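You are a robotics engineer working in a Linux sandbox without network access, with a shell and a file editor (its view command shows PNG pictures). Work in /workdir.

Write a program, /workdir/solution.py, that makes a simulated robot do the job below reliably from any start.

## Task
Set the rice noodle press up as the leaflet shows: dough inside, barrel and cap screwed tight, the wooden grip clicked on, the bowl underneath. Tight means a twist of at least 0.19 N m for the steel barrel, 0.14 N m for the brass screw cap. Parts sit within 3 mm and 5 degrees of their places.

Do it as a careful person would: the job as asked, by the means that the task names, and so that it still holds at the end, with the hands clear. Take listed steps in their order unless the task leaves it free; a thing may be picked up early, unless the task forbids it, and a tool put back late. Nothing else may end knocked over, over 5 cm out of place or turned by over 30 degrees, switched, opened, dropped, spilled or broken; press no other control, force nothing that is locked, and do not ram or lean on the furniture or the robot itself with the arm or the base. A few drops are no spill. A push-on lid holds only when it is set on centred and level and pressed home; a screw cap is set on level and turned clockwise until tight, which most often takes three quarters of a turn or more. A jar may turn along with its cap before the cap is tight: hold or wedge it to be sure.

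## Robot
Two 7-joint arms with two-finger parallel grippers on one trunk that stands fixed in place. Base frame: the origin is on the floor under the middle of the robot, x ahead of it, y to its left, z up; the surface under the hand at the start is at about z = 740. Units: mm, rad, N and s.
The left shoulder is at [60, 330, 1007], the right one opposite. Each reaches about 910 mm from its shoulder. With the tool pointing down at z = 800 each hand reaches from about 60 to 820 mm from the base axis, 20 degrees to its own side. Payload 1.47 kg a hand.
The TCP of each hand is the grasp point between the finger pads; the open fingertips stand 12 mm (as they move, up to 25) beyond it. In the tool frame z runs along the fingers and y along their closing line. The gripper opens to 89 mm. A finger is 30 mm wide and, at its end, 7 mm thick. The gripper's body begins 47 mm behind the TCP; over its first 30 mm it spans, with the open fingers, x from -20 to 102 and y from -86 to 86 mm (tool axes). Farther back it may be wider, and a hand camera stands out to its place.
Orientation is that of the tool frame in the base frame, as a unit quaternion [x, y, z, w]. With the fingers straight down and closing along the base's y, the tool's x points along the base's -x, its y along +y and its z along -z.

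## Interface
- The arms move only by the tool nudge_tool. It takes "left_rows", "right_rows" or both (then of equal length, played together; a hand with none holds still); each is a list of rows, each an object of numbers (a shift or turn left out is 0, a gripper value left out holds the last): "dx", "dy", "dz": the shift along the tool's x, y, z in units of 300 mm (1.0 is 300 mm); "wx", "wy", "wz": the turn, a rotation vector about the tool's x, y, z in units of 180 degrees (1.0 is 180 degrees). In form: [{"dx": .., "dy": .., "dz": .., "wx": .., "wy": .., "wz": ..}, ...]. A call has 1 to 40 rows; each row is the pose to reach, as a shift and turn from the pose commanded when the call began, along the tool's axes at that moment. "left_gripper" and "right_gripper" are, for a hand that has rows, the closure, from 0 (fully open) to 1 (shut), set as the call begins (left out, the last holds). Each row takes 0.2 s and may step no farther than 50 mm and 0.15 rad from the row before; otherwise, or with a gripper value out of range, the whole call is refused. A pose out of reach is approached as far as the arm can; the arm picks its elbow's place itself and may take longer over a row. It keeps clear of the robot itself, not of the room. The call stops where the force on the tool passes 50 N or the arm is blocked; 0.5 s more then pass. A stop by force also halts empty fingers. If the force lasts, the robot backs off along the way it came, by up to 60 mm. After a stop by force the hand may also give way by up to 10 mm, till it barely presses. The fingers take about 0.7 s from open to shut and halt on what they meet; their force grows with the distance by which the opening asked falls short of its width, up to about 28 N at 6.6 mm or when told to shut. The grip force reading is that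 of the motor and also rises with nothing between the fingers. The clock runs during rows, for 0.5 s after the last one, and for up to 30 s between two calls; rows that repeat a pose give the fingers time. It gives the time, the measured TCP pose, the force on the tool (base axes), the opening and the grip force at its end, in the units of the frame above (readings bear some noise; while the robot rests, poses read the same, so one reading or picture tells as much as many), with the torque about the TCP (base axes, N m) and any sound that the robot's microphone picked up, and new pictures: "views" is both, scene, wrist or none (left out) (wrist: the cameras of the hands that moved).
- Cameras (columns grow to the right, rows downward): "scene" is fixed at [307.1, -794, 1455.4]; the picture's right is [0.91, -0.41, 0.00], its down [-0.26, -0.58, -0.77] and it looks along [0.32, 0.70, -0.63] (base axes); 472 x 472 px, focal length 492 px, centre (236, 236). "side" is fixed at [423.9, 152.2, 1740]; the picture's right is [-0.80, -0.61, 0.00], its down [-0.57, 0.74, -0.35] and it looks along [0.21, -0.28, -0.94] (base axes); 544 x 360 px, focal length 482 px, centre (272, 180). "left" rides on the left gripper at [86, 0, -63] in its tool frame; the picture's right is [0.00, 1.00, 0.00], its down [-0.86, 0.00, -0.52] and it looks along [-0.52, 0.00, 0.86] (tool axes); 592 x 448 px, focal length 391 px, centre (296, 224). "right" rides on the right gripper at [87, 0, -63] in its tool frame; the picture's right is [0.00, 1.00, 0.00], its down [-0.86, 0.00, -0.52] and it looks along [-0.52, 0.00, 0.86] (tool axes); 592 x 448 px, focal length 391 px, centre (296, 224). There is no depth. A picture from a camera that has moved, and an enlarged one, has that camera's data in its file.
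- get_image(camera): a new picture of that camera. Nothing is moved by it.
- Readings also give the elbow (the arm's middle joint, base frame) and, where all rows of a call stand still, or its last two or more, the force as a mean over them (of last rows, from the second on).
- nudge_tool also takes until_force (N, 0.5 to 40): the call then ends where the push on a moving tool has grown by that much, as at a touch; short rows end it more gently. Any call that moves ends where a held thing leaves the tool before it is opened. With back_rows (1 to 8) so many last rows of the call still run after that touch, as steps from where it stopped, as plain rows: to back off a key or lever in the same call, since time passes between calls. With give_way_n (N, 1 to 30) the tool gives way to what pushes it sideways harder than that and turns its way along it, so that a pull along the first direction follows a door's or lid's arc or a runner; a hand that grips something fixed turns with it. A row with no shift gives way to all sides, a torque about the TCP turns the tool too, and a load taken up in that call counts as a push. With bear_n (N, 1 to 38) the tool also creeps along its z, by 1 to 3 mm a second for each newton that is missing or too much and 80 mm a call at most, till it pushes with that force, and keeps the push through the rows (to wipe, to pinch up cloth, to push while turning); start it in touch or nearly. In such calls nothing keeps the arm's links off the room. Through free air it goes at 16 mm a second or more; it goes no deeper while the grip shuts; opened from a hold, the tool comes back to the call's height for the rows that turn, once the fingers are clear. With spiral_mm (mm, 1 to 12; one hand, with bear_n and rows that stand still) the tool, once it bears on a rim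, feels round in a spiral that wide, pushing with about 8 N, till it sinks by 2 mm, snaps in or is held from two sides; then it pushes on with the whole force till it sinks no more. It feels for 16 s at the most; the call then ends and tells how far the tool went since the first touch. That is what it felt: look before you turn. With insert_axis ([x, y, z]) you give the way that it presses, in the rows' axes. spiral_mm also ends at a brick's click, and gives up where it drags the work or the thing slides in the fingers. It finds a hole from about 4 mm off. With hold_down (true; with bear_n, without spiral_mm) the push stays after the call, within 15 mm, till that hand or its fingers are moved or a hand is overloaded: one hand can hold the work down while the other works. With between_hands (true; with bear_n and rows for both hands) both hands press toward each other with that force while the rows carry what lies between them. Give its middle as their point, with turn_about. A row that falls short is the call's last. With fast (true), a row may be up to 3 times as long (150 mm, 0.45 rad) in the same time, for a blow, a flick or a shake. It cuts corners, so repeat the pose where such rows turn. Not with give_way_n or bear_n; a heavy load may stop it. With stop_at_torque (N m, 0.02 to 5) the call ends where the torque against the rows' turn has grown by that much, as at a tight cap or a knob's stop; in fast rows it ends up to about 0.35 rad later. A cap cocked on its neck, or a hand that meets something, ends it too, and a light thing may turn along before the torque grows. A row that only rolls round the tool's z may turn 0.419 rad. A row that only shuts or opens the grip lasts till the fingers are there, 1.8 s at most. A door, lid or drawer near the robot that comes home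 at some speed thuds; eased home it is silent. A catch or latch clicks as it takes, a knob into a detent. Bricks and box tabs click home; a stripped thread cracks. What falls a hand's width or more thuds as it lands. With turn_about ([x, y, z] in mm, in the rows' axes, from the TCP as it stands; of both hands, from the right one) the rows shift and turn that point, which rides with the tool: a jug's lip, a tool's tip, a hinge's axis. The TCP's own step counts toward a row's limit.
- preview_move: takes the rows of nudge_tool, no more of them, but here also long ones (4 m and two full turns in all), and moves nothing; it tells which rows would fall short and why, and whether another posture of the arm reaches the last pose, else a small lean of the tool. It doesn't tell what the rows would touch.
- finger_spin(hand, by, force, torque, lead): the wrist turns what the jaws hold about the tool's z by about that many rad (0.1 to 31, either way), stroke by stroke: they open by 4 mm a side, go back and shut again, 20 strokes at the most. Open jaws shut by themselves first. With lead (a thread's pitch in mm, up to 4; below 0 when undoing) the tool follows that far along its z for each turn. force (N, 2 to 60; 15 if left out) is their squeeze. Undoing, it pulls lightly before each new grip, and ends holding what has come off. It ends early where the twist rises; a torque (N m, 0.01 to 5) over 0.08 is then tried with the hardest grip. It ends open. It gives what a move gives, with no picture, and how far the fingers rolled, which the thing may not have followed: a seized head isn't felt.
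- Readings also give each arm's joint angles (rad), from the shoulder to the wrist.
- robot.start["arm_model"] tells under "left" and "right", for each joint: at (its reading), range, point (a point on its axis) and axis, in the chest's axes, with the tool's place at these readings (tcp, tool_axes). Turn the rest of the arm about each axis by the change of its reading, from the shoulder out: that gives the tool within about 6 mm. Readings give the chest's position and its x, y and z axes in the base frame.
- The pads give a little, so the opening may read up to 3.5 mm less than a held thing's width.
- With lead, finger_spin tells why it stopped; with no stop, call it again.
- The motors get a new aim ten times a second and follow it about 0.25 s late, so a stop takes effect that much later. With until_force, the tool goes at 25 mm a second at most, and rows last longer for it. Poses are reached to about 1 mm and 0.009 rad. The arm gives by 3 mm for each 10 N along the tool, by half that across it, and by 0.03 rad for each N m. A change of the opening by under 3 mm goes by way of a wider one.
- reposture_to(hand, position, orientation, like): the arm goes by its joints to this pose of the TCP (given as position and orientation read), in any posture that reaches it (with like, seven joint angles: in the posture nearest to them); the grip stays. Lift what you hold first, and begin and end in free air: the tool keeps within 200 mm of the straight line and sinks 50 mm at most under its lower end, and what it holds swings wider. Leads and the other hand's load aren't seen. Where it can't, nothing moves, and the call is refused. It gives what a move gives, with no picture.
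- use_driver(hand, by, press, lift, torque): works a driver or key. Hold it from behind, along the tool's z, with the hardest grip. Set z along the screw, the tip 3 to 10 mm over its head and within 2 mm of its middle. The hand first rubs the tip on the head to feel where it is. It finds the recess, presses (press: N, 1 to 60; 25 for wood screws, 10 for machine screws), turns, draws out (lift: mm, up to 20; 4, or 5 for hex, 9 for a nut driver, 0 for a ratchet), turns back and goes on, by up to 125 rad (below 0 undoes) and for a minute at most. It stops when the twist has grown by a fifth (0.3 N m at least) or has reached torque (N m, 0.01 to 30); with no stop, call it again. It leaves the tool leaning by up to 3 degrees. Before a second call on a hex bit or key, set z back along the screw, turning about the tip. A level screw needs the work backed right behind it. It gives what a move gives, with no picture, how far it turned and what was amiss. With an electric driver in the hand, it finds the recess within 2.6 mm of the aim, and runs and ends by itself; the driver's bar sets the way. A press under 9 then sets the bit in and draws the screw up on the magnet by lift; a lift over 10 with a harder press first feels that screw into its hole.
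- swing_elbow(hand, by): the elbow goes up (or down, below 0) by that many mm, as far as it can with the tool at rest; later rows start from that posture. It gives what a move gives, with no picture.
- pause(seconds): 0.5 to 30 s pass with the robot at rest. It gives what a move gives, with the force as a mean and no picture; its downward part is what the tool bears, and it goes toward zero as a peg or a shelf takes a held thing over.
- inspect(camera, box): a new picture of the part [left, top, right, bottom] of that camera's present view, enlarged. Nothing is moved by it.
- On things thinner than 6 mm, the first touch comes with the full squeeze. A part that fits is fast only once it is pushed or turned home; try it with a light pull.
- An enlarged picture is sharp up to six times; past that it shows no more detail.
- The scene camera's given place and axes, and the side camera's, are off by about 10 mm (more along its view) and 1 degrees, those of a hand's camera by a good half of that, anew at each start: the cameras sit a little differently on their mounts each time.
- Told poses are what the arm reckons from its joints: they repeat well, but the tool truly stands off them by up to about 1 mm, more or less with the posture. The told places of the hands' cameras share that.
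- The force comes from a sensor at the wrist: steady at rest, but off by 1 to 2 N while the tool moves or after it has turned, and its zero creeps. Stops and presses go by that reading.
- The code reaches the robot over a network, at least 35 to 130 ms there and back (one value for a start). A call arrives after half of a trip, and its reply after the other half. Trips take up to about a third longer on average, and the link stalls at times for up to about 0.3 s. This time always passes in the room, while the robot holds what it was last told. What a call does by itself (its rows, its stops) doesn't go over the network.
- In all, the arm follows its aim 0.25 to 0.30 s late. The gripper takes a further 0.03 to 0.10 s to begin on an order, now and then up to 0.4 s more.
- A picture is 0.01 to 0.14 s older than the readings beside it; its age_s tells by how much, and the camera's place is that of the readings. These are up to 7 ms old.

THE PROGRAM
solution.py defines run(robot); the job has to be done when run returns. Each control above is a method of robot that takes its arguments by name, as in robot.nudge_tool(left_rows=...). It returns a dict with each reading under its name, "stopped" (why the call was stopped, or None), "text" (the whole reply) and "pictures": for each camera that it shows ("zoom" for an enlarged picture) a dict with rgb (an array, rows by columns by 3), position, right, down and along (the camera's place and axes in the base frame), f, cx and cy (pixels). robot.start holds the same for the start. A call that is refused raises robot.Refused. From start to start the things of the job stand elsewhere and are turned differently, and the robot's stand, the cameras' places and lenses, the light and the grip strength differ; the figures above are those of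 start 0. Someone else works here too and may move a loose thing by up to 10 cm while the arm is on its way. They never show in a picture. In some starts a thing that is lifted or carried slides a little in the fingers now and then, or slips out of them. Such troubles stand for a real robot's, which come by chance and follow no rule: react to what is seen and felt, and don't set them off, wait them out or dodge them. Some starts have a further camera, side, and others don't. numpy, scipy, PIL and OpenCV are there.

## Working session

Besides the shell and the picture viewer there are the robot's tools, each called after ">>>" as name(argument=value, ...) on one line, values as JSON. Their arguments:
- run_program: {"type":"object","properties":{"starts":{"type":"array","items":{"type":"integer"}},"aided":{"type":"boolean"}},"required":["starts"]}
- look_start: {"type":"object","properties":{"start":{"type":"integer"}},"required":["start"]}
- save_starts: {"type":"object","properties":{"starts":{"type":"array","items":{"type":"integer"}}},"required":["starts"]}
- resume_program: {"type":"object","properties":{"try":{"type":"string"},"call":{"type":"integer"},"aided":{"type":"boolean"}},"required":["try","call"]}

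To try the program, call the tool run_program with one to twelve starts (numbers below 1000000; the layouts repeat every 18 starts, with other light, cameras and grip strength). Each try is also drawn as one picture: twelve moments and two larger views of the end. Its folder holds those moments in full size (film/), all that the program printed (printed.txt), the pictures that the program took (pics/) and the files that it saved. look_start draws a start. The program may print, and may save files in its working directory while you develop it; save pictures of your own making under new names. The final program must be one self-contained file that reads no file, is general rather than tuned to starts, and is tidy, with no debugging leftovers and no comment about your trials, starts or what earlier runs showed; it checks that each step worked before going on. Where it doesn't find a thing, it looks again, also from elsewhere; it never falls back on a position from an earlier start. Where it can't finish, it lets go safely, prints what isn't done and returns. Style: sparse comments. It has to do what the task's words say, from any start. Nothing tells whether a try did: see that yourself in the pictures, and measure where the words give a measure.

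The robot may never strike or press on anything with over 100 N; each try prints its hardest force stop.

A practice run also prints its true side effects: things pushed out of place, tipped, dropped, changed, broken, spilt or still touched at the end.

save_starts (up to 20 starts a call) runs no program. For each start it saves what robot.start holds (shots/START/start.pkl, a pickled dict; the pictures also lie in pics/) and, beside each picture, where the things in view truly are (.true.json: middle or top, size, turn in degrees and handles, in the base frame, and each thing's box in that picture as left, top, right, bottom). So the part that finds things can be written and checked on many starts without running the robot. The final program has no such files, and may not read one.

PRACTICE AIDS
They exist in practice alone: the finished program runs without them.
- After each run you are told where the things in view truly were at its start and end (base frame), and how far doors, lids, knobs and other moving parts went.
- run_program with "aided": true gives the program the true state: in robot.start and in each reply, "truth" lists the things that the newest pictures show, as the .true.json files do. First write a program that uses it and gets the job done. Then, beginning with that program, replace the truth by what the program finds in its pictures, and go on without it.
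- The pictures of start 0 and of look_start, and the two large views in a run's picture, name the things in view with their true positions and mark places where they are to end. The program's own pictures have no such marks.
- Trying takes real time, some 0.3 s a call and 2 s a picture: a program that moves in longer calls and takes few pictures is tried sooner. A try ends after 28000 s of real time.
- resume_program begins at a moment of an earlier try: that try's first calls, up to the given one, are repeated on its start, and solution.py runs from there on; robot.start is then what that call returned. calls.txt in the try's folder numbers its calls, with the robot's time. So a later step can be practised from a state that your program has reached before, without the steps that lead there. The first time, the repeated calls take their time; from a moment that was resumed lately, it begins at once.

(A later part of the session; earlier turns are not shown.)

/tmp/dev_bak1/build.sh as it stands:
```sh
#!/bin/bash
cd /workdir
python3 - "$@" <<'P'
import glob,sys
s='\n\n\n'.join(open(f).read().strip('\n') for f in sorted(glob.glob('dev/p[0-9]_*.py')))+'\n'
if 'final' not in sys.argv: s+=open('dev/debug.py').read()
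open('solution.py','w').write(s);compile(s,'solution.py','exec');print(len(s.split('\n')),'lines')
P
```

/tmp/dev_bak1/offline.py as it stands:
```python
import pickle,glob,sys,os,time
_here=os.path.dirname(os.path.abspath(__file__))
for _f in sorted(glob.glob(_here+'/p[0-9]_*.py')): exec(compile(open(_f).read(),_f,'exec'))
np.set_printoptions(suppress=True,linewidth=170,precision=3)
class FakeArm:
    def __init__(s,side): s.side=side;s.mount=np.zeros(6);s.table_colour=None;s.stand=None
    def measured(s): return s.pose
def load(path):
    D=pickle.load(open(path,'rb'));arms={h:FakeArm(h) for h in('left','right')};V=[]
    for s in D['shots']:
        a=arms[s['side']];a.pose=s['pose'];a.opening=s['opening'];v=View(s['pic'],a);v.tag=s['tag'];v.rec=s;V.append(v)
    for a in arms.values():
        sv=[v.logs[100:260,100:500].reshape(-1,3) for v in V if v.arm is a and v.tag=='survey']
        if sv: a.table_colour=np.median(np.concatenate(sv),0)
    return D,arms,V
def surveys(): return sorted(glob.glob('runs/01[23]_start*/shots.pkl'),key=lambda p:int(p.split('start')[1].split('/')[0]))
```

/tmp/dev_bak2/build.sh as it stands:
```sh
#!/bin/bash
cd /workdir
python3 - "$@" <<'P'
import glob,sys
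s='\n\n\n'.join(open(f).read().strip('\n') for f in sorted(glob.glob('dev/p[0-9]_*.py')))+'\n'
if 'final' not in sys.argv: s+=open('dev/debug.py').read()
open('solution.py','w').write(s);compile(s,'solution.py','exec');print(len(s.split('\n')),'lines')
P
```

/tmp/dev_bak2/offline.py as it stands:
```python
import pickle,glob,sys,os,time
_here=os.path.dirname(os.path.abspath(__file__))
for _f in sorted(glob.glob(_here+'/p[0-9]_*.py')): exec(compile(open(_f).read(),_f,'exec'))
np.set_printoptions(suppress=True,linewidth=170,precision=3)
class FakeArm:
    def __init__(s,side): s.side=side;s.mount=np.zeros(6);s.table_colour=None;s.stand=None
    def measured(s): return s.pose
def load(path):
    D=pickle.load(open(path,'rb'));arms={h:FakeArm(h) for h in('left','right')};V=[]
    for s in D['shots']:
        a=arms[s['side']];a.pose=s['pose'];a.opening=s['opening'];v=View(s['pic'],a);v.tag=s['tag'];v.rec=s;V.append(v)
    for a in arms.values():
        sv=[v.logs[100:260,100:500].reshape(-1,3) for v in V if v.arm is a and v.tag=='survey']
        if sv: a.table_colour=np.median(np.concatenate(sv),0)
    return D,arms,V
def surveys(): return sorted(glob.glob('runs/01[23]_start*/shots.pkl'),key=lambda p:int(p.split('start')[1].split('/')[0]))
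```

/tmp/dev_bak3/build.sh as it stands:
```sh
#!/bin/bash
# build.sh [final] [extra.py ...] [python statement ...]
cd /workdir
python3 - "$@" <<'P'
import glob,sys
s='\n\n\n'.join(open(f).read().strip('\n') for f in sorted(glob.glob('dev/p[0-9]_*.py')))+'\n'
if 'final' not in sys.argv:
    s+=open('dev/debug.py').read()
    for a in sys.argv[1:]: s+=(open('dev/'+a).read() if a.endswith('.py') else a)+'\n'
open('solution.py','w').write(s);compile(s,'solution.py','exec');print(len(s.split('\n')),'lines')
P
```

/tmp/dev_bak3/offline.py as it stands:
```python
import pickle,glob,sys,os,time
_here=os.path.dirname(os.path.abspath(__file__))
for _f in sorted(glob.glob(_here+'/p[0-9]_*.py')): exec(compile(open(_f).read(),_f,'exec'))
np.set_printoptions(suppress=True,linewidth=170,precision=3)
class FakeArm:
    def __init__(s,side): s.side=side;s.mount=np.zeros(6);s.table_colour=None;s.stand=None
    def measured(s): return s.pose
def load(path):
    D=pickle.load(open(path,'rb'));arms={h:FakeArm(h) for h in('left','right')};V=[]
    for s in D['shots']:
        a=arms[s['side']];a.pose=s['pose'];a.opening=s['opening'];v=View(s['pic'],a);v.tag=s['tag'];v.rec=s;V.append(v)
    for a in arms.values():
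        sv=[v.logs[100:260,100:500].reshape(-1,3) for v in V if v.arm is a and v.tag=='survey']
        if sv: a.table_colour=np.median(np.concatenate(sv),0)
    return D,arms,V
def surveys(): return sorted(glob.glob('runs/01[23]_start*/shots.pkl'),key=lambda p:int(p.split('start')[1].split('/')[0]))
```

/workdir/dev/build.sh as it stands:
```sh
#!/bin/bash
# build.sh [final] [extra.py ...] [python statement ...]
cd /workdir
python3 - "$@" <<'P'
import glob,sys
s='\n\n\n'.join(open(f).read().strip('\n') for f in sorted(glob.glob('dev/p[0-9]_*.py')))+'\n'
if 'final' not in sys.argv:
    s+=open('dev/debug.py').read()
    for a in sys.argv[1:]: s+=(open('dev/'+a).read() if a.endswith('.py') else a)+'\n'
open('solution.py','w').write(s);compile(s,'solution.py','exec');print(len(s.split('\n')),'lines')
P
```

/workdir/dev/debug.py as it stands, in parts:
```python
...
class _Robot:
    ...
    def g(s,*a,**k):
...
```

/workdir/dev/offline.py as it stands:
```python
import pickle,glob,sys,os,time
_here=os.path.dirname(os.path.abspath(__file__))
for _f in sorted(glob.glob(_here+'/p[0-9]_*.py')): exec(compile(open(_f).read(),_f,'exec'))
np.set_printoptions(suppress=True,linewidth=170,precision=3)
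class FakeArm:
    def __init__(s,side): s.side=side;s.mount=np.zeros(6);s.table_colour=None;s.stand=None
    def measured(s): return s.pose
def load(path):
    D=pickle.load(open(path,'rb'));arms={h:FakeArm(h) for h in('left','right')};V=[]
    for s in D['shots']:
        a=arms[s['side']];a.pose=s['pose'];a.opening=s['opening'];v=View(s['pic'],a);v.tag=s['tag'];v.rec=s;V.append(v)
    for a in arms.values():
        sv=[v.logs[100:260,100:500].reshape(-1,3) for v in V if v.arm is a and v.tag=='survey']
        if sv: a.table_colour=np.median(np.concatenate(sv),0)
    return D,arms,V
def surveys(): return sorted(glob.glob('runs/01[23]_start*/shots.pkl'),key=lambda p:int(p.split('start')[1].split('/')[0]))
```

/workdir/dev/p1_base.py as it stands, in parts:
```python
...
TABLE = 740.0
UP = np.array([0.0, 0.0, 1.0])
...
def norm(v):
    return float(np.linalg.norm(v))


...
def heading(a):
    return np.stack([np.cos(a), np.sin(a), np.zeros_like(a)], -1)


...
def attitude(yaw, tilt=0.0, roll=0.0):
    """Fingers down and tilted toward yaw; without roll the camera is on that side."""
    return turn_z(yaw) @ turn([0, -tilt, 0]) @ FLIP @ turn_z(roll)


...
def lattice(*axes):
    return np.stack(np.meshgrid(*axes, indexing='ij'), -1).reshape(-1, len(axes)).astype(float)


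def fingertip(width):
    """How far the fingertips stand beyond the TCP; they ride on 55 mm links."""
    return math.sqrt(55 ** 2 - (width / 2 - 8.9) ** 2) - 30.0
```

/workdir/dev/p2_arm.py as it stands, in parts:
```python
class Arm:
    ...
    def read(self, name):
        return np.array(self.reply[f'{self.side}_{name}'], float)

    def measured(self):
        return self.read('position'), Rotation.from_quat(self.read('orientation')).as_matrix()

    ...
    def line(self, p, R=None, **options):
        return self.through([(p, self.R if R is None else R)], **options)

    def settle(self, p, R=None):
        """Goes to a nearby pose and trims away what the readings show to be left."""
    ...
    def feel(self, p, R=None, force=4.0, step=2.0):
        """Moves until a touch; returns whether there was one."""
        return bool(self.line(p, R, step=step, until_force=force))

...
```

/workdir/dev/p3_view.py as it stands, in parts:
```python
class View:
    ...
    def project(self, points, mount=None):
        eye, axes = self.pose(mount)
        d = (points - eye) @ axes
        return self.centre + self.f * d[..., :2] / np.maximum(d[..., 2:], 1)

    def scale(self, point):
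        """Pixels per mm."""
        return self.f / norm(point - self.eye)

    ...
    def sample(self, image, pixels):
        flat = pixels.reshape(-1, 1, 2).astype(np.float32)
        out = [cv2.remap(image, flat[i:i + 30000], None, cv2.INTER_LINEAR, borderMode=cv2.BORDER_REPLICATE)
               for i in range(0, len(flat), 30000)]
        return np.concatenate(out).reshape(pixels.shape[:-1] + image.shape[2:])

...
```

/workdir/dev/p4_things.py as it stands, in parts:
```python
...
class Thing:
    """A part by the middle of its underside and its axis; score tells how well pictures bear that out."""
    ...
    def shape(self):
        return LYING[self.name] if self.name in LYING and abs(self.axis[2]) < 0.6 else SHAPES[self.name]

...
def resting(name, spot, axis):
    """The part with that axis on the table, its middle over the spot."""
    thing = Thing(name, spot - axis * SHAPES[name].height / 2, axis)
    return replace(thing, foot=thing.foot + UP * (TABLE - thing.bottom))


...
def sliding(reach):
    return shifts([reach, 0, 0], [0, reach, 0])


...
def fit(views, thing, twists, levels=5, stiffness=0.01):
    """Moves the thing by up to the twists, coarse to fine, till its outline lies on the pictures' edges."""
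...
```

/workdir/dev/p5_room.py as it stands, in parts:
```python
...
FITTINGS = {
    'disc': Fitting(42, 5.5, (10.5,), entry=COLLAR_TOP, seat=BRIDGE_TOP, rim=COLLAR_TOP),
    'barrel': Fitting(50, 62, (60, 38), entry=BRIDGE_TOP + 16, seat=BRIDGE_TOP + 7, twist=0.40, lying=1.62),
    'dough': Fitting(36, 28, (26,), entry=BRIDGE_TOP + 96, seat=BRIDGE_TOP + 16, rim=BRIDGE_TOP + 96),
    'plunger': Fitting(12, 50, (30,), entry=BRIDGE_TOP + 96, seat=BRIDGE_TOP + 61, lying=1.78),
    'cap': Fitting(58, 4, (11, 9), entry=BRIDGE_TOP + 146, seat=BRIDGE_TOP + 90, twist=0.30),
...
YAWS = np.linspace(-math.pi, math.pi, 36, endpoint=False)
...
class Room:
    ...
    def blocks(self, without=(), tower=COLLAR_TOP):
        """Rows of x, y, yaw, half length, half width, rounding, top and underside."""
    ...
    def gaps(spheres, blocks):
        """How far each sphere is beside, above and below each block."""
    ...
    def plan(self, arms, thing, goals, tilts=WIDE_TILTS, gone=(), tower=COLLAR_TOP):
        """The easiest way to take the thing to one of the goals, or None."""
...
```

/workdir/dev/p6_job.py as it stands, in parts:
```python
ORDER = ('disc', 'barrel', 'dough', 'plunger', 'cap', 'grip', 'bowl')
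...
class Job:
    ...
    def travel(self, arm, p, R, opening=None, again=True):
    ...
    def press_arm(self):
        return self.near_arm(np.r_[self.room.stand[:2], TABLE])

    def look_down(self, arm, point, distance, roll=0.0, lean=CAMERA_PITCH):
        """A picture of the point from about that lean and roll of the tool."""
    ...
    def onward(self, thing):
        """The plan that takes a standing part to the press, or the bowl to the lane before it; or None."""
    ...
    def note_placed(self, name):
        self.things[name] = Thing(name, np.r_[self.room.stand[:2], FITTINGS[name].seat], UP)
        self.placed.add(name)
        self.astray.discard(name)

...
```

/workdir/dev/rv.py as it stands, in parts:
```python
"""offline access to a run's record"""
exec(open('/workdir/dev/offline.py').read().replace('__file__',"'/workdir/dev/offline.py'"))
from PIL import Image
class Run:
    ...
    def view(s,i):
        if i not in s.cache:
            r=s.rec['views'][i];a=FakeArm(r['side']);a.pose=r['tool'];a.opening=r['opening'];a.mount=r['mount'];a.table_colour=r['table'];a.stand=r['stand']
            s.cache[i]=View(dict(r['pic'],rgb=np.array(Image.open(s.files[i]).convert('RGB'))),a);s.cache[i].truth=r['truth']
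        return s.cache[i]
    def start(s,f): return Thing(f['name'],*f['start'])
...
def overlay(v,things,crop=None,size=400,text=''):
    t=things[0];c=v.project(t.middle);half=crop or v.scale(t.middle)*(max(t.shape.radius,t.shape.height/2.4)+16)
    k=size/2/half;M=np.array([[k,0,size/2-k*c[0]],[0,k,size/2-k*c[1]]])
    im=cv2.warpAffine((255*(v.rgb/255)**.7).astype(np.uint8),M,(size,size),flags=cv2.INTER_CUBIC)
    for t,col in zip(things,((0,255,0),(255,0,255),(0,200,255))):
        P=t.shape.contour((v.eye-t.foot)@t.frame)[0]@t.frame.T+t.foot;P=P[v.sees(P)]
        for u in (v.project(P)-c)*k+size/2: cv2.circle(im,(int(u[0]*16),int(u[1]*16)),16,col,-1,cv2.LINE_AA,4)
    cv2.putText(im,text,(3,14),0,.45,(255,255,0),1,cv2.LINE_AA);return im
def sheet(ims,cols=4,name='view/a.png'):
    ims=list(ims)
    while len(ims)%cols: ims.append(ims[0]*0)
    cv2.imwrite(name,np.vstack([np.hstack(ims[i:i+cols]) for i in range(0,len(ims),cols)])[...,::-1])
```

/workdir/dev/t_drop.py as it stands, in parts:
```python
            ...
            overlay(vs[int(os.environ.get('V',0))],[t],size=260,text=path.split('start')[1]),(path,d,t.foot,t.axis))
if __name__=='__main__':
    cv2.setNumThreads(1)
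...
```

```bash
cd /workdir; cat > /tmp/t11.py <<'E'
exec(open('/workdir/dev/rv.py').read())
ims=[]
for path in sorted(glob.glob('runs/02[13]_*')):
    r=Run(path)
    for i,rec in enumerate(r.rec['views']):
        t=rec['truth'].get('dough')
        if t and abs(t['centre'][2]-863)<2 and rec['opening']>80:
            v=r.view(i);b=Thing('dough',np.r_[rec['stand'][:2],FITTINGS['dough'].seat],UP)
            o=fit([v],b,sliding(5));rim=fit([v],Thing('barrel',np.r_[rec['stand'][:2],FITTINGS['barrel'].seat-6],UP),sliding(3))
            y0=round(rec['stand'][1]/50)*50
            print(path[5:],rec['n'],'s %.2f'%o.score,'true',np.array(t['centre'][:2])-[650,y0],'seen',(o.foot-b.foot)[:2],'rel',(o.foot-rim.foot)[:2],'rim s %.2f'%rim.score,(v.eye-b.foot).round())
            ims.append(overlay(v,[o],size=350,crop=65));break
sheet(ims[:12],4)
E
python3 /tmp/t11.py
```

```text
021_start12 97 s 0.33 true [ 0. -2.] seen [-1.875 -2.188] rel [-2.25  -1.812] rim s 0.62 [  0.   3. 259.]
021_start14 122 s 0.00 true [0. 0.] seen [ 0.156 -0.469] rel [-0.031 -0.281] rim s 0.53 [ -2.  -1. 246.]
021_start15 126 s 0.00 true [1. 4.] seen [1.25 3.75] rel [0.875 3.938] rim s 0.68 [  5.   2. 249.]
021_start2 274 s 0.38 true [ 2. -2.] seen [-0.312 -2.5  ] rel [-0.875 -1.938] rim s 0.67 [ -2.  -5. 265.]
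021_start5 130 s 0.00 true [ 0. -1.] seen [-0.625  0.625] rel [-0.625 -0.125] rim s 0.51 [ -8.   4. 259.]
021_start8 100 s 0.00 true [ 0. -1.] seen [ 0.625 -0.625] rel [-0.312 -0.812] rim s 0.57 [  3.  -1. 244.]
023_start10 122 s 0.36 true [3. 0.] seen [ 0.938 -0.312] rel [ 0.375 -0.312] rim s 0.66 [  1.  -0. 237.]
023_start12 97 s 0.37 true [ 0. -1.] seen [-1.875 -1.25 ] rel [-2.625 -0.5  ] rim s 0.58 [  1.   1. 259.]
023_start14 137 s 0.26 true [1. 0.] seen [-0.703 -0.391] rel [-0.891 -0.109] rim s 0.63 [ -1.  -2. 250.]
023_start15 141 s 0.00 true [ 1. -1.] seen [ 0.938 -0.312] rel [ 0.75  -0.125] rim s 0.58 [  4.   2. 248.]
023_start2 130 s 0.34 true [3. 0.] seen [ 0.469 -0.469] rel [ 0.094 -0.281] rim s 0.60 [  5.  -1. 247.]
023_start4 124 s 0.00 true [1. 0.] seen [1.094 0.156] rel [ 0.531 -0.031] rim s 0.61 [  2.   0. 249.]
023_start5 125 s 0.00 true [-2. -1.] seen [-1.562  0.625] rel [-1.375  0.062] rim s 0.45 [ -7.   3. 260.]
```

View /workdir/view/a.png

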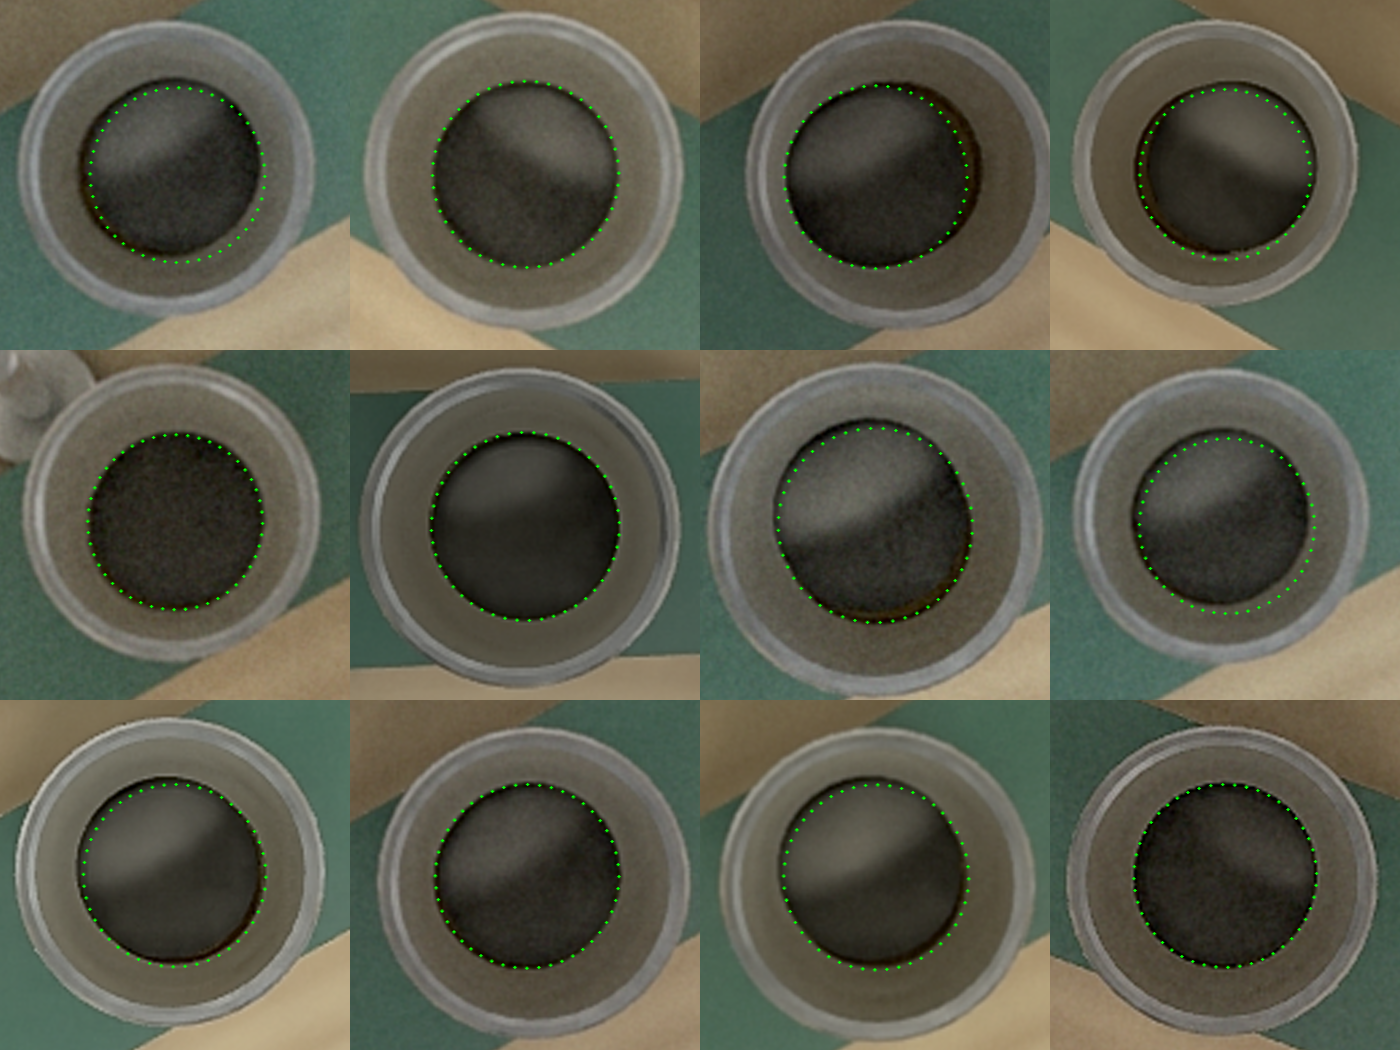

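```bash
cd /workdir; cat > dev/mkres.py <<'E'
# usage: mkres.py run_dir  -> dev/x_res.py with a helper that rebuilds the Job of that run
import sys,pickle,numpy as np
r=pickle.load(open('/workdir/runs/%s/rec.pkl'%sys.argv[1],'rb'));c={}
for v in r['views']: c[v['side']]=[np.array(v[k]).tolist() for k in('mount','table','stand')]
open('/workdir/dev/x_res.py','w').write('''
def resumed(robot,placed):
    job=Job(robot)
    for a in job.arms: a.mount,a.table_colour,a.stand=map(np.array,%r[a.side])
    job.room.stand=job.arms[0].stand;job.room.stand=job.press_arm().stand
    job.working=min(job.arms,key=lambda a:norm(a.p[:2]-job.room.stand[:2]))
    for n in placed: job.note_placed(n)
    return job
'''%c)
E
python3 dev/mkres.py 023_start10; cat > dev/x_drag.py <<'E'
def _drag(robot):
    job=resumed(robot,ORDER[:3]);arm=job.press_arm();top=np.r_[arm.stand[:2],FITTINGS['dough'].seat+45]
    def show(tag):
        for d in (150,110):
            v=job.look_down(arm,top,d);print(tag,_ST['truth']['dough']['centre'],_ST['truth']['dough']['tilt'],(v.eye-top).round())
    show('start')
    for force,yaw,shift in TESTS:
        shift=np.array([*shift,0.]);R=attitude(yaw);p=top+fingertip(0)*UP-shift/2
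        job.travel(arm,p+55*UP,R,0);arm.settle(p+50*UP,R)
        t=arm.feel(p-4*UP,force=force);z=arm.measured()[0]-p;f0=arm.read('ft_force')
        s=arm.line(arm.p+shift,step=0.7,rest=1)
        print('touch',t,z,f0,'->',s,arm.measured()[0]-p,arm.read('ft_force'))
        arm.line(arm.p+6*UP,step=3);arm.line(p+55*UP,step=15)
        show('after %s %s %s'%(force,yaw,shift))
_run=_drag
E
dev/build.sh x_res.py x_drag.py 'TESTS=[(2,0,(-3,0)),(4,0,(-3,0)),(2,0,(0,3)),(4,0,(0,-3))]'; sed -n 118,124p runs/023_start10/calls.txt | cut -c1-150
```

```text
1636 lines
118 337.9 s nudge_tool
119 343.1 s nudge_tool
120 344.5 s nudge_tool
121 349.2 s nudge_tool
122 349.3 s get_image
123 354.3 s nudge_tool
124 358.9 s nudge_tool
```

>>> resume_program(try="023_start10", call=121, aided=true)

```text
start 10: the program ran to its end; ended at 440 s after 48 calls; force stops 0; side effects: none; picture: runs/024_start10/film.png
truly, at the start (base frame, mm): brass noodle disc middle [790.0, 177.0, 748.0], turned 77.0 degrees; roll of rice dough middle [704.0, 54.0, 762.0], turned -3.0 degrees; press plunger middle [546.0, -103.0, 782.0], turned 17.0 degrees; blue-rimmed rice bowl middle [535.0, -346.0, 763.0], turned 160.0 degrees; steel barrel middle [555.0, 184.0, 787.0], turned -159.0 degrees; brass screw cap middle [741.0, -89.0, 750.0], turned -91.0 degrees; wooden palm grip middle [670.0, -272.0, 759.0], turned -51.0 degrees; blue dough plate middle [730.0, 260.0, 742.0], turned -90.0 degrees
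truly, at the end (base frame, mm): brass noodle disc middle [649.0, 50.0, 833.0], turned 56.0 degrees; roll of rice dough middle [653.0, 50.0, 863.0], turned 11.0 degrees; press plunger middle [546.0, -103.0, 782.0], turned 17.0 degrees; blue-rimmed rice bowl middle [535.0, -346.0, 763.0], turned 160.0 degrees; steel barrel middle [650.0, 50.0, 873.0], turned -169.0 degrees; brass screw cap middle [741.0, -89.0, 750.0], turned -91.0 degrees; wooden palm grip middle [670.0, -272.0, 759.0], turned -51.0 degrees; blue dough plate middle [730.0, 260.0, 742.0], turned -90.0 degrees; leaflet middle [955.0, 134.0, 873.0], turned -91.0 degrees
start [653.0, 50.0, 863.0] 0 [-12.   6. 137.]
start [653.0, 50.0, 863.0] 0 [-16.   8.  95.]
touch True [ 0.02  0.19 -0.58] [ 0.  -0.4  0.4] -> None [-2.48 -0.01 -0.48] [-0.2  0.1  0.1]
after 2 0 [-3.  0.  0.] [653.0, 50.0, 863.0] 0 [-11.   6. 136.]
after 2 0 [-3.  0.  0.] [653.0, 50.0, 863.0] 0 [-17.   8.  95.]
touch True [ 0.12 -0.11 -0.58] [0.  0.3 0.6] -> None [-3.48 -0.41 -0.38] [0.2 0.  0.3]
after 4 0 [-3.  0.  0.] [652.0, 50.0, 863.0] 0 [-12.   5. 137.]
after 4 0 [-3.  0.  0.] [652.0, 50.0, 863.0] 0 [-16.   9.  95.]
touch True [ 0.22 -0.41 -0.48] [0.  0.  0.6] -> None [ 0.42  2.59 -0.58] [-0.2 -0.2  0.2]
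after 2 0 [0. 3. 0.] [653.0, 50.0, 863.0] 0 [-12.   6. 137.]
after 2 0 [0. 3. 0.] [653.0, 50.0, 863.0] 0 [-16.   8.  95.]
touch True [-0.18 -0.41 -0.48] [-0.3  0.4  0.6] -> None [-0.08 -3.91 -0.48] [0.2 0.  0.2]
after 4 0 [ 0. -3.  0.] [653.0, 50.0, 863.0] 0 [-11.   5. 136.]
after 4 0 [ 0. -3.  0.] [653.0, 50.0, 863.0] 0 [-17.   9.  95.]
t 440 calls 48
```

```bash
cd /workdir; cat > dev/x_drag.py <<'E'
def _drag(robot):
    job=resumed(robot,ORDER[:3]);arm=job.press_arm();top=np.r_[arm.stand[:2],FITTINGS['dough'].seat+45]
    def show(tag):
        v=job.look_down(arm,top,110);print(tag,_ST['truth']['dough']['centre'],_ST['truth']['dough']['tilt'])
    show('start')
    for depth,yaw,shift in TESTS:
        shift=np.array([*shift,0.]);R=attitude(yaw);p=top+fingertip(0)*UP-shift/2
        job.travel(arm,p+55*UP,R,0);arm.settle(p+50*UP,R)
        t=arm.feel(p-4*UP,force=3);arm.line(arm.p-depth*UP,rest=2);z=arm.measured()[0]-p;f0=arm.read('ft_force')
        s=arm.line(arm.p+shift,step=0.7,rest=2)
        print('touch',t,z,f0,'->',s,arm.measured()[0]-p,arm.read('ft_force'))
        arm.line(arm.p+6*UP,step=3);arm.line(p+55*UP,step=15)
        show('after %s %s %s'%(depth,yaw,shift))
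_run=_drag
E
dev/build.sh x_res.py x_drag.py 'TESTS=[(1,0,(-3,0)),(2,0,(-3,0)),(1,0,(0,3)),(2,0,(0,3)),(3,0,(3,0)),(3,0,(0,-3))]'
```

```text
1635 lines
```

>>> resume_program(try="023_start10", call=121, aided=true)

```text
start 10: the program ran to its end; ended at 484 s after 65 calls; force stops 0; side effects: none; picture: runs/025_start10/film.png
truly, at the start (base frame, mm): brass noodle disc middle [790.0, 177.0, 748.0], turned 77.0 degrees; roll of rice dough middle [704.0, 54.0, 762.0], turned -3.0 degrees; press plunger middle [546.0, -103.0, 782.0], turned 17.0 degrees; blue-rimmed rice bowl middle [535.0, -346.0, 763.0], turned 160.0 degrees; steel barrel middle [555.0, 184.0, 787.0], turned -159.0 degrees; brass screw cap middle [741.0, -89.0, 750.0], turned -91.0 degrees; wooden palm grip middle [670.0, -272.0, 759.0], turned -51.0 degrees; blue dough plate middle [730.0, 260.0, 742.0], turned -90.0 degrees
truly, at the end (base frame, mm): brass noodle disc middle [649.0, 50.0, 833.0], turned 56.0 degrees; roll of rice dough middle [650.0, 51.0, 863.0], turned 11.0 degrees; press plunger middle [546.0, -103.0, 782.0], turned 17.0 degrees; blue-rimmed rice bowl middle [535.0, -346.0, 763.0], turned 160.0 degrees; steel barrel middle [650.0, 50.0, 873.0], turned -169.0 degrees; brass screw cap middle [741.0, -89.0, 750.0], turned -91.0 degrees; wooden palm grip middle [670.0, -272.0, 759.0], turned -51.0 degrees; blue dough plate middle [730.0, 260.0, 742.0], turned -90.0 degrees; leaflet middle [955.0, 134.0, 873.0], turned -91.0 degrees
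start [653.0, 50.0, 863.0] 0
touch True [ 0.32 -0.21 -0.48] [ 0.3 -0.2  2.1] -> None [-2.08 -0.01 -0.58] [1.3 0.3 2.7]
after 1 0 [-3.  0.  0.] [649.0, 51.0, 863.0] 0
touch True [ 0.32 -0.01 -0.48] [-0.6  0.6  2.8] -> None [-1.68  0.29 -0.48] [ 1.3 -0.2  3. ]
after 2 0 [-3.  0.  0.] [646.0, 52.0, 863.0] 0
touch True [ 0.52 -0.71 -0.48] [-0.2  0.4  2.1] -> None [ 0.22  1.99 -0.58] [-0.2 -1.4  2.7]
after 1 0 [0. 3. 0.] [646.0, 53.0, 863.0] 0
touch True [ 0.42 -0.71 -0.48] [-0.6  0.5  3.1] -> None [-0.28  1.49 -0.48] [ 0.1 -1.6  2.6]
after 2 0 [0. 3. 0.] [647.0, 53.0, 863.0] 0
touch True [-0.28 -0.71 -0.48] [-0.9  0.7  4.1] -> None [ 2.52 -0.61 -0.28] [-1.7  0.4  4.4]
after 3 0 [3. 0. 0.] [650.0, 53.0, 863.0] 0
touch True [ 0.42 -0.71 -0.38] [-1.1  0.5  4.2] -> None [ 1.02 -2.61 -0.38] [-0.6  1.3  3.8]
after 3 0 [ 0. -3.  0.] [650.0, 51.0, 863.0] 0
t 483 calls 65
```

```bash
cd /workdir; cat > /tmp/t12.py <<'E'
exec(open('/workdir/dev/rv.py').read())
def dough_offset(view, top):
    radii, around = np.arange(25, 11, -0.25), heading(YAWS)
    tones = view.sample(view.tones, view.project(top + radii[:, None, None] * around))
    unlike = np.linalg.norm((tones - tones[:6].mean(0)) * [1, 3, 2], axis=-1) > 0.3
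    edge = radii[unlike.argmax(0)]
    x = least_squares(lambda x: np.linalg.norm(edge[:, None] * around[:, :2] - x, axis=1) - 18, [0, 0], loss='cauchy', f_scale=0.6)
    return np.r_[x.x, 0], (abs(x.fun) < 1).mean(), top + edge[:, None] * around
ims=[]
for path in sorted(glob.glob('runs/02[1345]_*')):
    r=Run(path)
    for i,rec in enumerate(r.rec['views']):
        t=rec['truth'].get('dough')
        if t and abs(t['centre'][2]-863)<2 and rec['opening']>80:
            v=r.view(i);top=np.r_[rec['stand'][:2],FITTINGS['dough'].seat+42];o,s,P=dough_offset(v,top)
            y0=round(rec['stand'][1]/50)*50
            print(path[5:],rec['n'],'s %.2f'%s,'true',np.array(t['centre'][:2])-[650,y0],'seen',o[:2].round(1),(v.eye-top).round())
            b=Thing('dough',top-42*UP+o,UP);im=overlay(v,[b],size=350,crop=v.scale(top)*36)
            for u in (v.project(P)-v.project(b.middle))*175/(v.scale(top)*36)+175: cv2.circle(im,tuple(u.round().astype(int).tolist()),1,(255,0,0),-1)
            if path[5:8]=='025' or path[5:8]=='024' and rec['n']<8 or path.endswith(('3_start15','1_start15','3_start5')): ims.append(im)
            if path[5:8] in('021','023'): break
sheet(ims[:12],4)
E
python3 /tmp/t12.py
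```

```text
021_start12 97 s 0.61 true [ 0. -2.] seen [0.2 0.4] [  0.   3. 217.]
021_start14 122 s 1.00 true [0. 0.] seen [ 0.1 -0.4] [ -2.  -1. 204.]
021_start15 126 s 0.64 true [1. 4.] seen [0.7 0.4] [  5.   2. 207.]
021_start2 274 s 0.64 true [ 2. -2.] seen [-0.1 -0.9] [ -2.  -5. 223.]
021_start5 130 s 0.64 true [ 0. -1.] seen [-0.1 -0.2] [ -8.   4. 217.]
021_start8 100 s 1.00 true [ 0. -1.] seen [ 0.7 -0.4] [  3.  -1. 202.]
023_start10 122 s 0.64 true [3. 0.] seen [ 0.3 -0.2] [  1.  -0. 195.]
023_start12 97 s 0.78 true [ 0. -1.] seen [ 0.4 -0.4] [  1.   1. 217.]
023_start14 137 s 0.69 true [1. 0.] seen [-0.  -0.3] [ -1.  -2. 208.]
023_start15 141 s 1.00 true [ 1. -1.] seen [ 0.9 -0.3] [  4.   2. 206.]
023_start2 130 s 0.69 true [3. 0.] seen [ 1.  -0.3] [  5.  -1. 205.]
023_start4 124 s 1.00 true [1. 0.] seen [1.1 0.2] [  2.   0. 207.]
023_start5 125 s 0.86 true [-2. -1.] seen [-1.2  0.8] [ -7.   3. 218.]
024_start10 2 s 0.61 true [3. 0.] seen [ 3.4 -0.2] [-12.   6. 140.]
024_start10 4 s 0.61 true [3. 0.] seen [ 3.5 -0.2] [-16.   8.  98.]
024_start10 13 s 0.61 true [3. 0.] seen [ 3.3 -0.2] [-11.   6. 139.]
024_start10 15 s 0.61 true [3. 0.] seen [ 3.5 -0.4] [-17.   8.  98.]
024_start10 24 s 0.64 true [2. 0.] seen [ 2.9 -0.2] [-12.   5. 140.]
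024_start10 26 s 0.61 true [2. 0.] seen [ 3.1 -0. ] [-16.   9.  98.]
024_start10 35 s 0.64 true [3. 0.] seen [2.9 0.1] [-12.   6. 140.]
024_start10 37 s 0.64 true [3. 0.] seen [2.9 0.1] [-16.   8.  98.]
024_start10 46 s 0.64 true [3. 0.] seen [3.1 0.1] [-11.   5. 139.]
024_start10 48 s 0.61 true [3. 0.] seen [ 3.3 -0.1] [-17.   9.  98.]
025_start10 2 s 0.58 true [3. 0.] seen [ 3.6 -0. ] [-17.   9.  98.]
025_start10 13 s 0.75 true [-1.  1.] seen [-0.5  0.9] [-17.   9.  98.]
025_start10 23 s 0.92 true [-4.  2.] seen [-3.2  1.5] [-16.   9.  98.]
025_start10 33 s 0.69 true [-4.  3.] seen [-2.9  2.3] [-17.   8.  98.]
025_start10 43 s 0.50 true [-3.  3.] seen [-2.8  0.2] [-17.   8.  98.]
025_start10 53 s 0.56 true [0. 3.] seen [0.4 2.9] [-17.   9.  99.]
025_start10 65 s 0.72 true [0. 1.] seen [0.1 0.4] [-16.   8.  98.]
```

View /workdir/view/a.png

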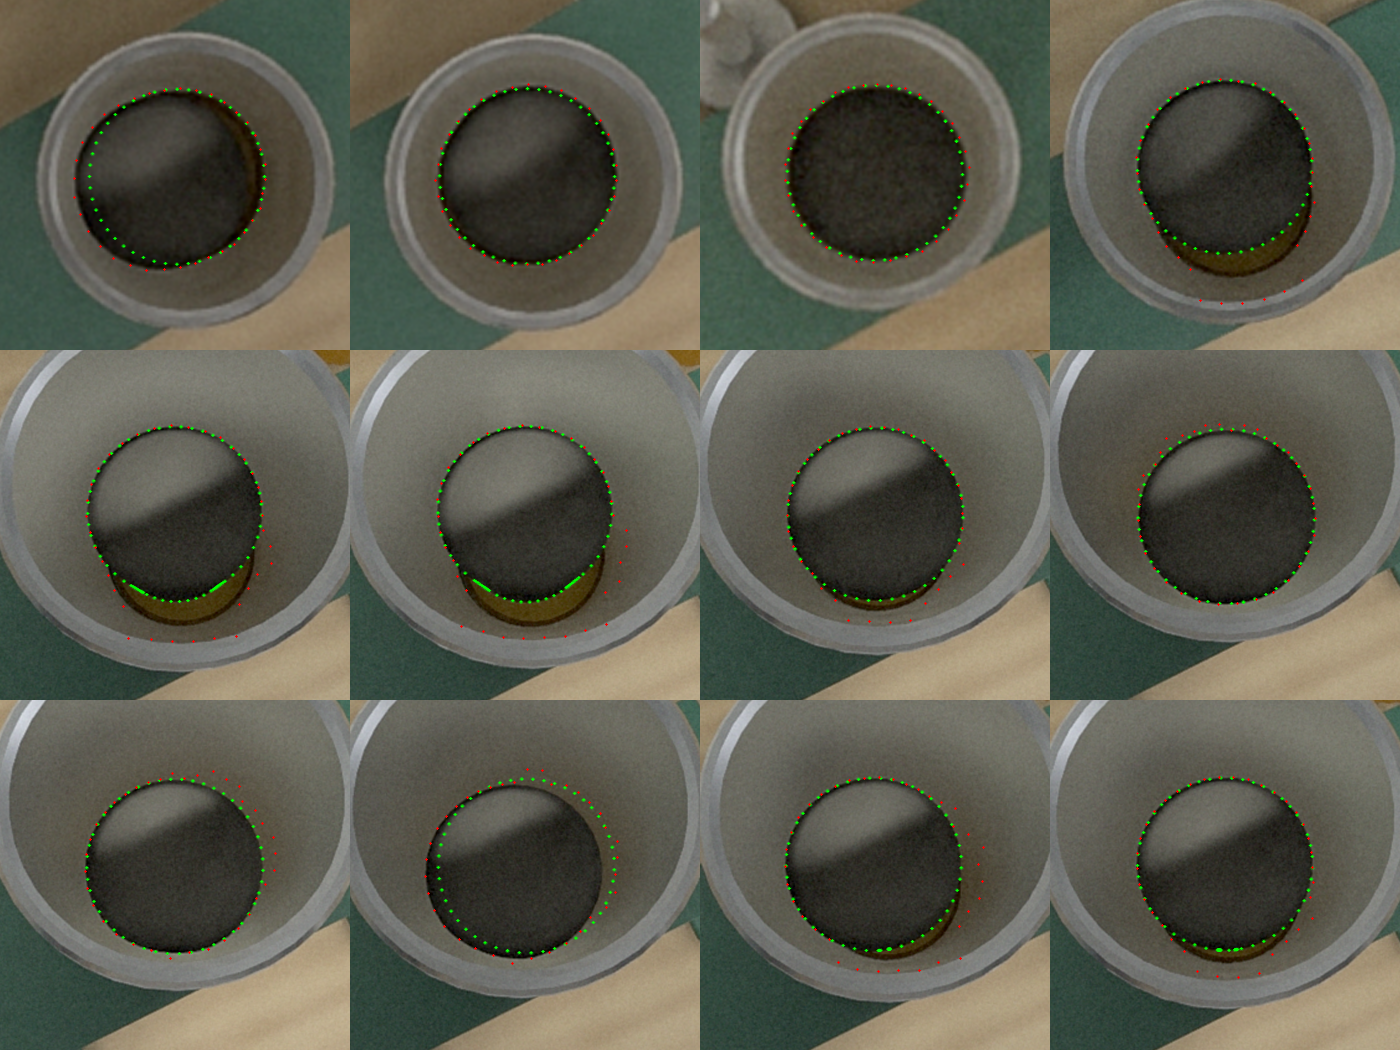

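```bash
cd /workdir; cat > /tmp/t12.py <<'E'
exec(open('/workdir/dev/rv.py').read())
def dough_offset(view, top):
    """darkest step inward along a circle"""
    around, offsets = heading(YAWS), lattice(*[np.arange(-5, 5.1, 0.25)] * 2, [0])
    inside, outside = (view.sample(view.tones[..., 0].copy(), view.project(top + offsets[:, None] + r * around)) for r in (17.4, 18.6))
    step = np.tanh((outside - inside) * 4).mean(1)
    return offsets[step.argmax()], step.max()
for path in sorted(glob.glob(sys.argv[1])):
    r=Run(path)
    for i,rec in enumerate(r.rec['views']):
        t=rec['truth'].get('dough')
        if t and abs(t['centre'][2]-863)<2 and rec['opening']>80:
            v=r.view(i);top=np.r_[rec['stand'][:2],FITTINGS['dough'].seat+42];o,s=dough_offset(v,top)
            b=Thing('dough',top-42*UP,UP);f=fit([v],b,sliding(5))
            y0=round(rec['stand'][1]/50)*50
            if (v.eye-top)[2]<150: print(path[5:],rec['n'],'true',np.array(t['centre'][:2])-[650,y0],'ring',o[:2].round(1),'%.2f'%s,'fit',(f.foot-b.foot)[:2].round(1),'m %.0f'%f.merit,(v.eye-top).round())
E
python3 /tmp/t12.py 'runs/02[45]_*'
```

```text
024_start10 2 true [3. 0.] ring [3.2 0. ] 0.85 fit [ 1.4 -0.2] m 16 [-12.   6. 140.]
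024_start10 4 true [3. 0.] ring [3.2 0. ] 0.92 fit [ 2.5 -0.3] m 26 [-16.   8.  98.]
024_start10 13 true [3. 0.] ring [ 2.8 -0.5] 0.80 fit [1.4 0.2] m 15 [-11.   6. 139.]
024_start10 15 true [3. 0.] ring [ 3.2 -0.2] 0.85 fit [ 2.5 -0.3] m 28 [-17.   8.  98.]
024_start10 24 true [2. 0.] ring [ 2.2 -0.5] 0.85 fit [0.9 0. ] m 16 [-12.   5. 140.]
024_start10 26 true [2. 0.] ring [3.  0.2] 0.90 fit [ 2.2 -0.3] m 27 [-16.   9.  98.]
024_start10 35 true [3. 0.] ring [2.8 0.5] 0.82 fit [0.9 0.3] m 17 [-12.   6. 140.]
024_start10 37 true [3. 0.] ring [2.8 0. ] 0.92 fit [ 1.9 -0.3] m 26 [-16.   8.  98.]
024_start10 46 true [3. 0.] ring [2.8 0.5] 0.79 fit [1.1 0.2] m 17 [-11.   5. 139.]
024_start10 48 true [3. 0.] ring [3. 0.] 0.89 fit [ 2.2 -0.2] m 27 [-17.   9.  98.]
025_start10 2 true [3. 0.] ring [3.2 0.2] 0.90 fit [ 2.6 -0.1] m 28 [-17.   9.  98.]
025_start10 13 true [-1.  1.] ring [-0.5  1.2] 0.90 fit [-1.4  0.9] m 23 [-17.   9.  98.]
025_start10 23 true [-4.  2.] ring [-3.2  1.5] 1.00 fit [-4.5  1.4] m 16 [-16.   9.  98.]
025_start10 33 true [-4.  3.] ring [-2.8  2.5] 0.99 fit [-4.   2.6] m 18 [-17.   8.  98.]
025_start10 43 true [-3.  3.] ring [-2.8  3. ] 0.99 fit [-4.  3.] m 16 [-17.   8.  98.]
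025_start10 53 true [0. 3.] ring [0.2 2.5] 0.93 fit [-0.7  2.8] m 22 [-17.   9.  99.]
025_start10 65 true [0. 1.] ring [0.  0.5] 0.95 fit [-0.9  0.6] m 24 [-16.   8.  98.]
```

```bash
cd /workdir; cat > /tmp/t13.py <<'E'
exec(open('dev/offline.py').read().replace('__file__',"'dev/offline.py'"))
class Rb: start=pickle.load(open('shots/0/start.pkl','rb'))
def job(y0=0):
    J=Job(Rb)
    for a in J.arms: a.stand=np.array([650.,y0,0])
    J.room.stand=a.stand;J.room.leaflet=np.array([[860.,y0-100],[860,y0+280]]);return J
if __name__=='__main__':
  name=sys.argv[1];y0=float(sys.argv[2])
  J=job(y0)
  for n in ORDER[:ORDER.index(name)]: J.note_placed(n)
  print(name,y0)
  for x in range(740,559,-15):
    row=''
    for y in range(135,-136,-15):
        t=J.things[name]=Thing(name,np.array([x,y+y0,TABLE],float),UP)
        b=J.room.blocks([name]);g=J.room.gaps(np.r_[t.middle,0][None],b)[0][0]
        if (g[b[:,7]<t.top]<t.shape.radius).any(): row+='#';continue
        goals=[resting(name,np.array([500,y0+d,TABLE]),UP) for d in (-100,100)]
        row+='.' if J.onward(t) else 's' if J.room.plan(J.arms,t,goals) else 'X'
    print(x,row,flush=True)
E
(timeout 550 python3 /tmp/t13.py disc 0 > /tmp/o1 &  timeout 550 python3 /tmp/t13.py cap 0 > /tmp/o2; wait); paste /tmp/o1 /tmp/o2
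```

```text
disc 0.0	cap 0.0
740 .........X.........	740 ......XXXXXXX......
725 ...................	725 .#####XXXXXXX#####.
710 .#####XXXXXXX#####.	710 .######XXXXX######.
695 .#####XXXXXXX#####.	695 .######XXXXX######.
680 .#####XXXXXXX#####.	680 .######XXXXX######.
665 .#####XXXXXXX#####.	665 .######XXXXX######.
650 .#####XXXXXXX#####.	650 .######XXXXX######.
635 .#####XXXXXXX#####.	635 .######XsssX######.
620 .#####XXXXXXX#####.	620 .######XsssX######.
605 .#####X.....X#####.	605 .######XsssX######.
590 .#####.......#####.	590 .######.sss.######.
575 ...................	575 .#####.......#####.
560 ...................	560 ...................
```

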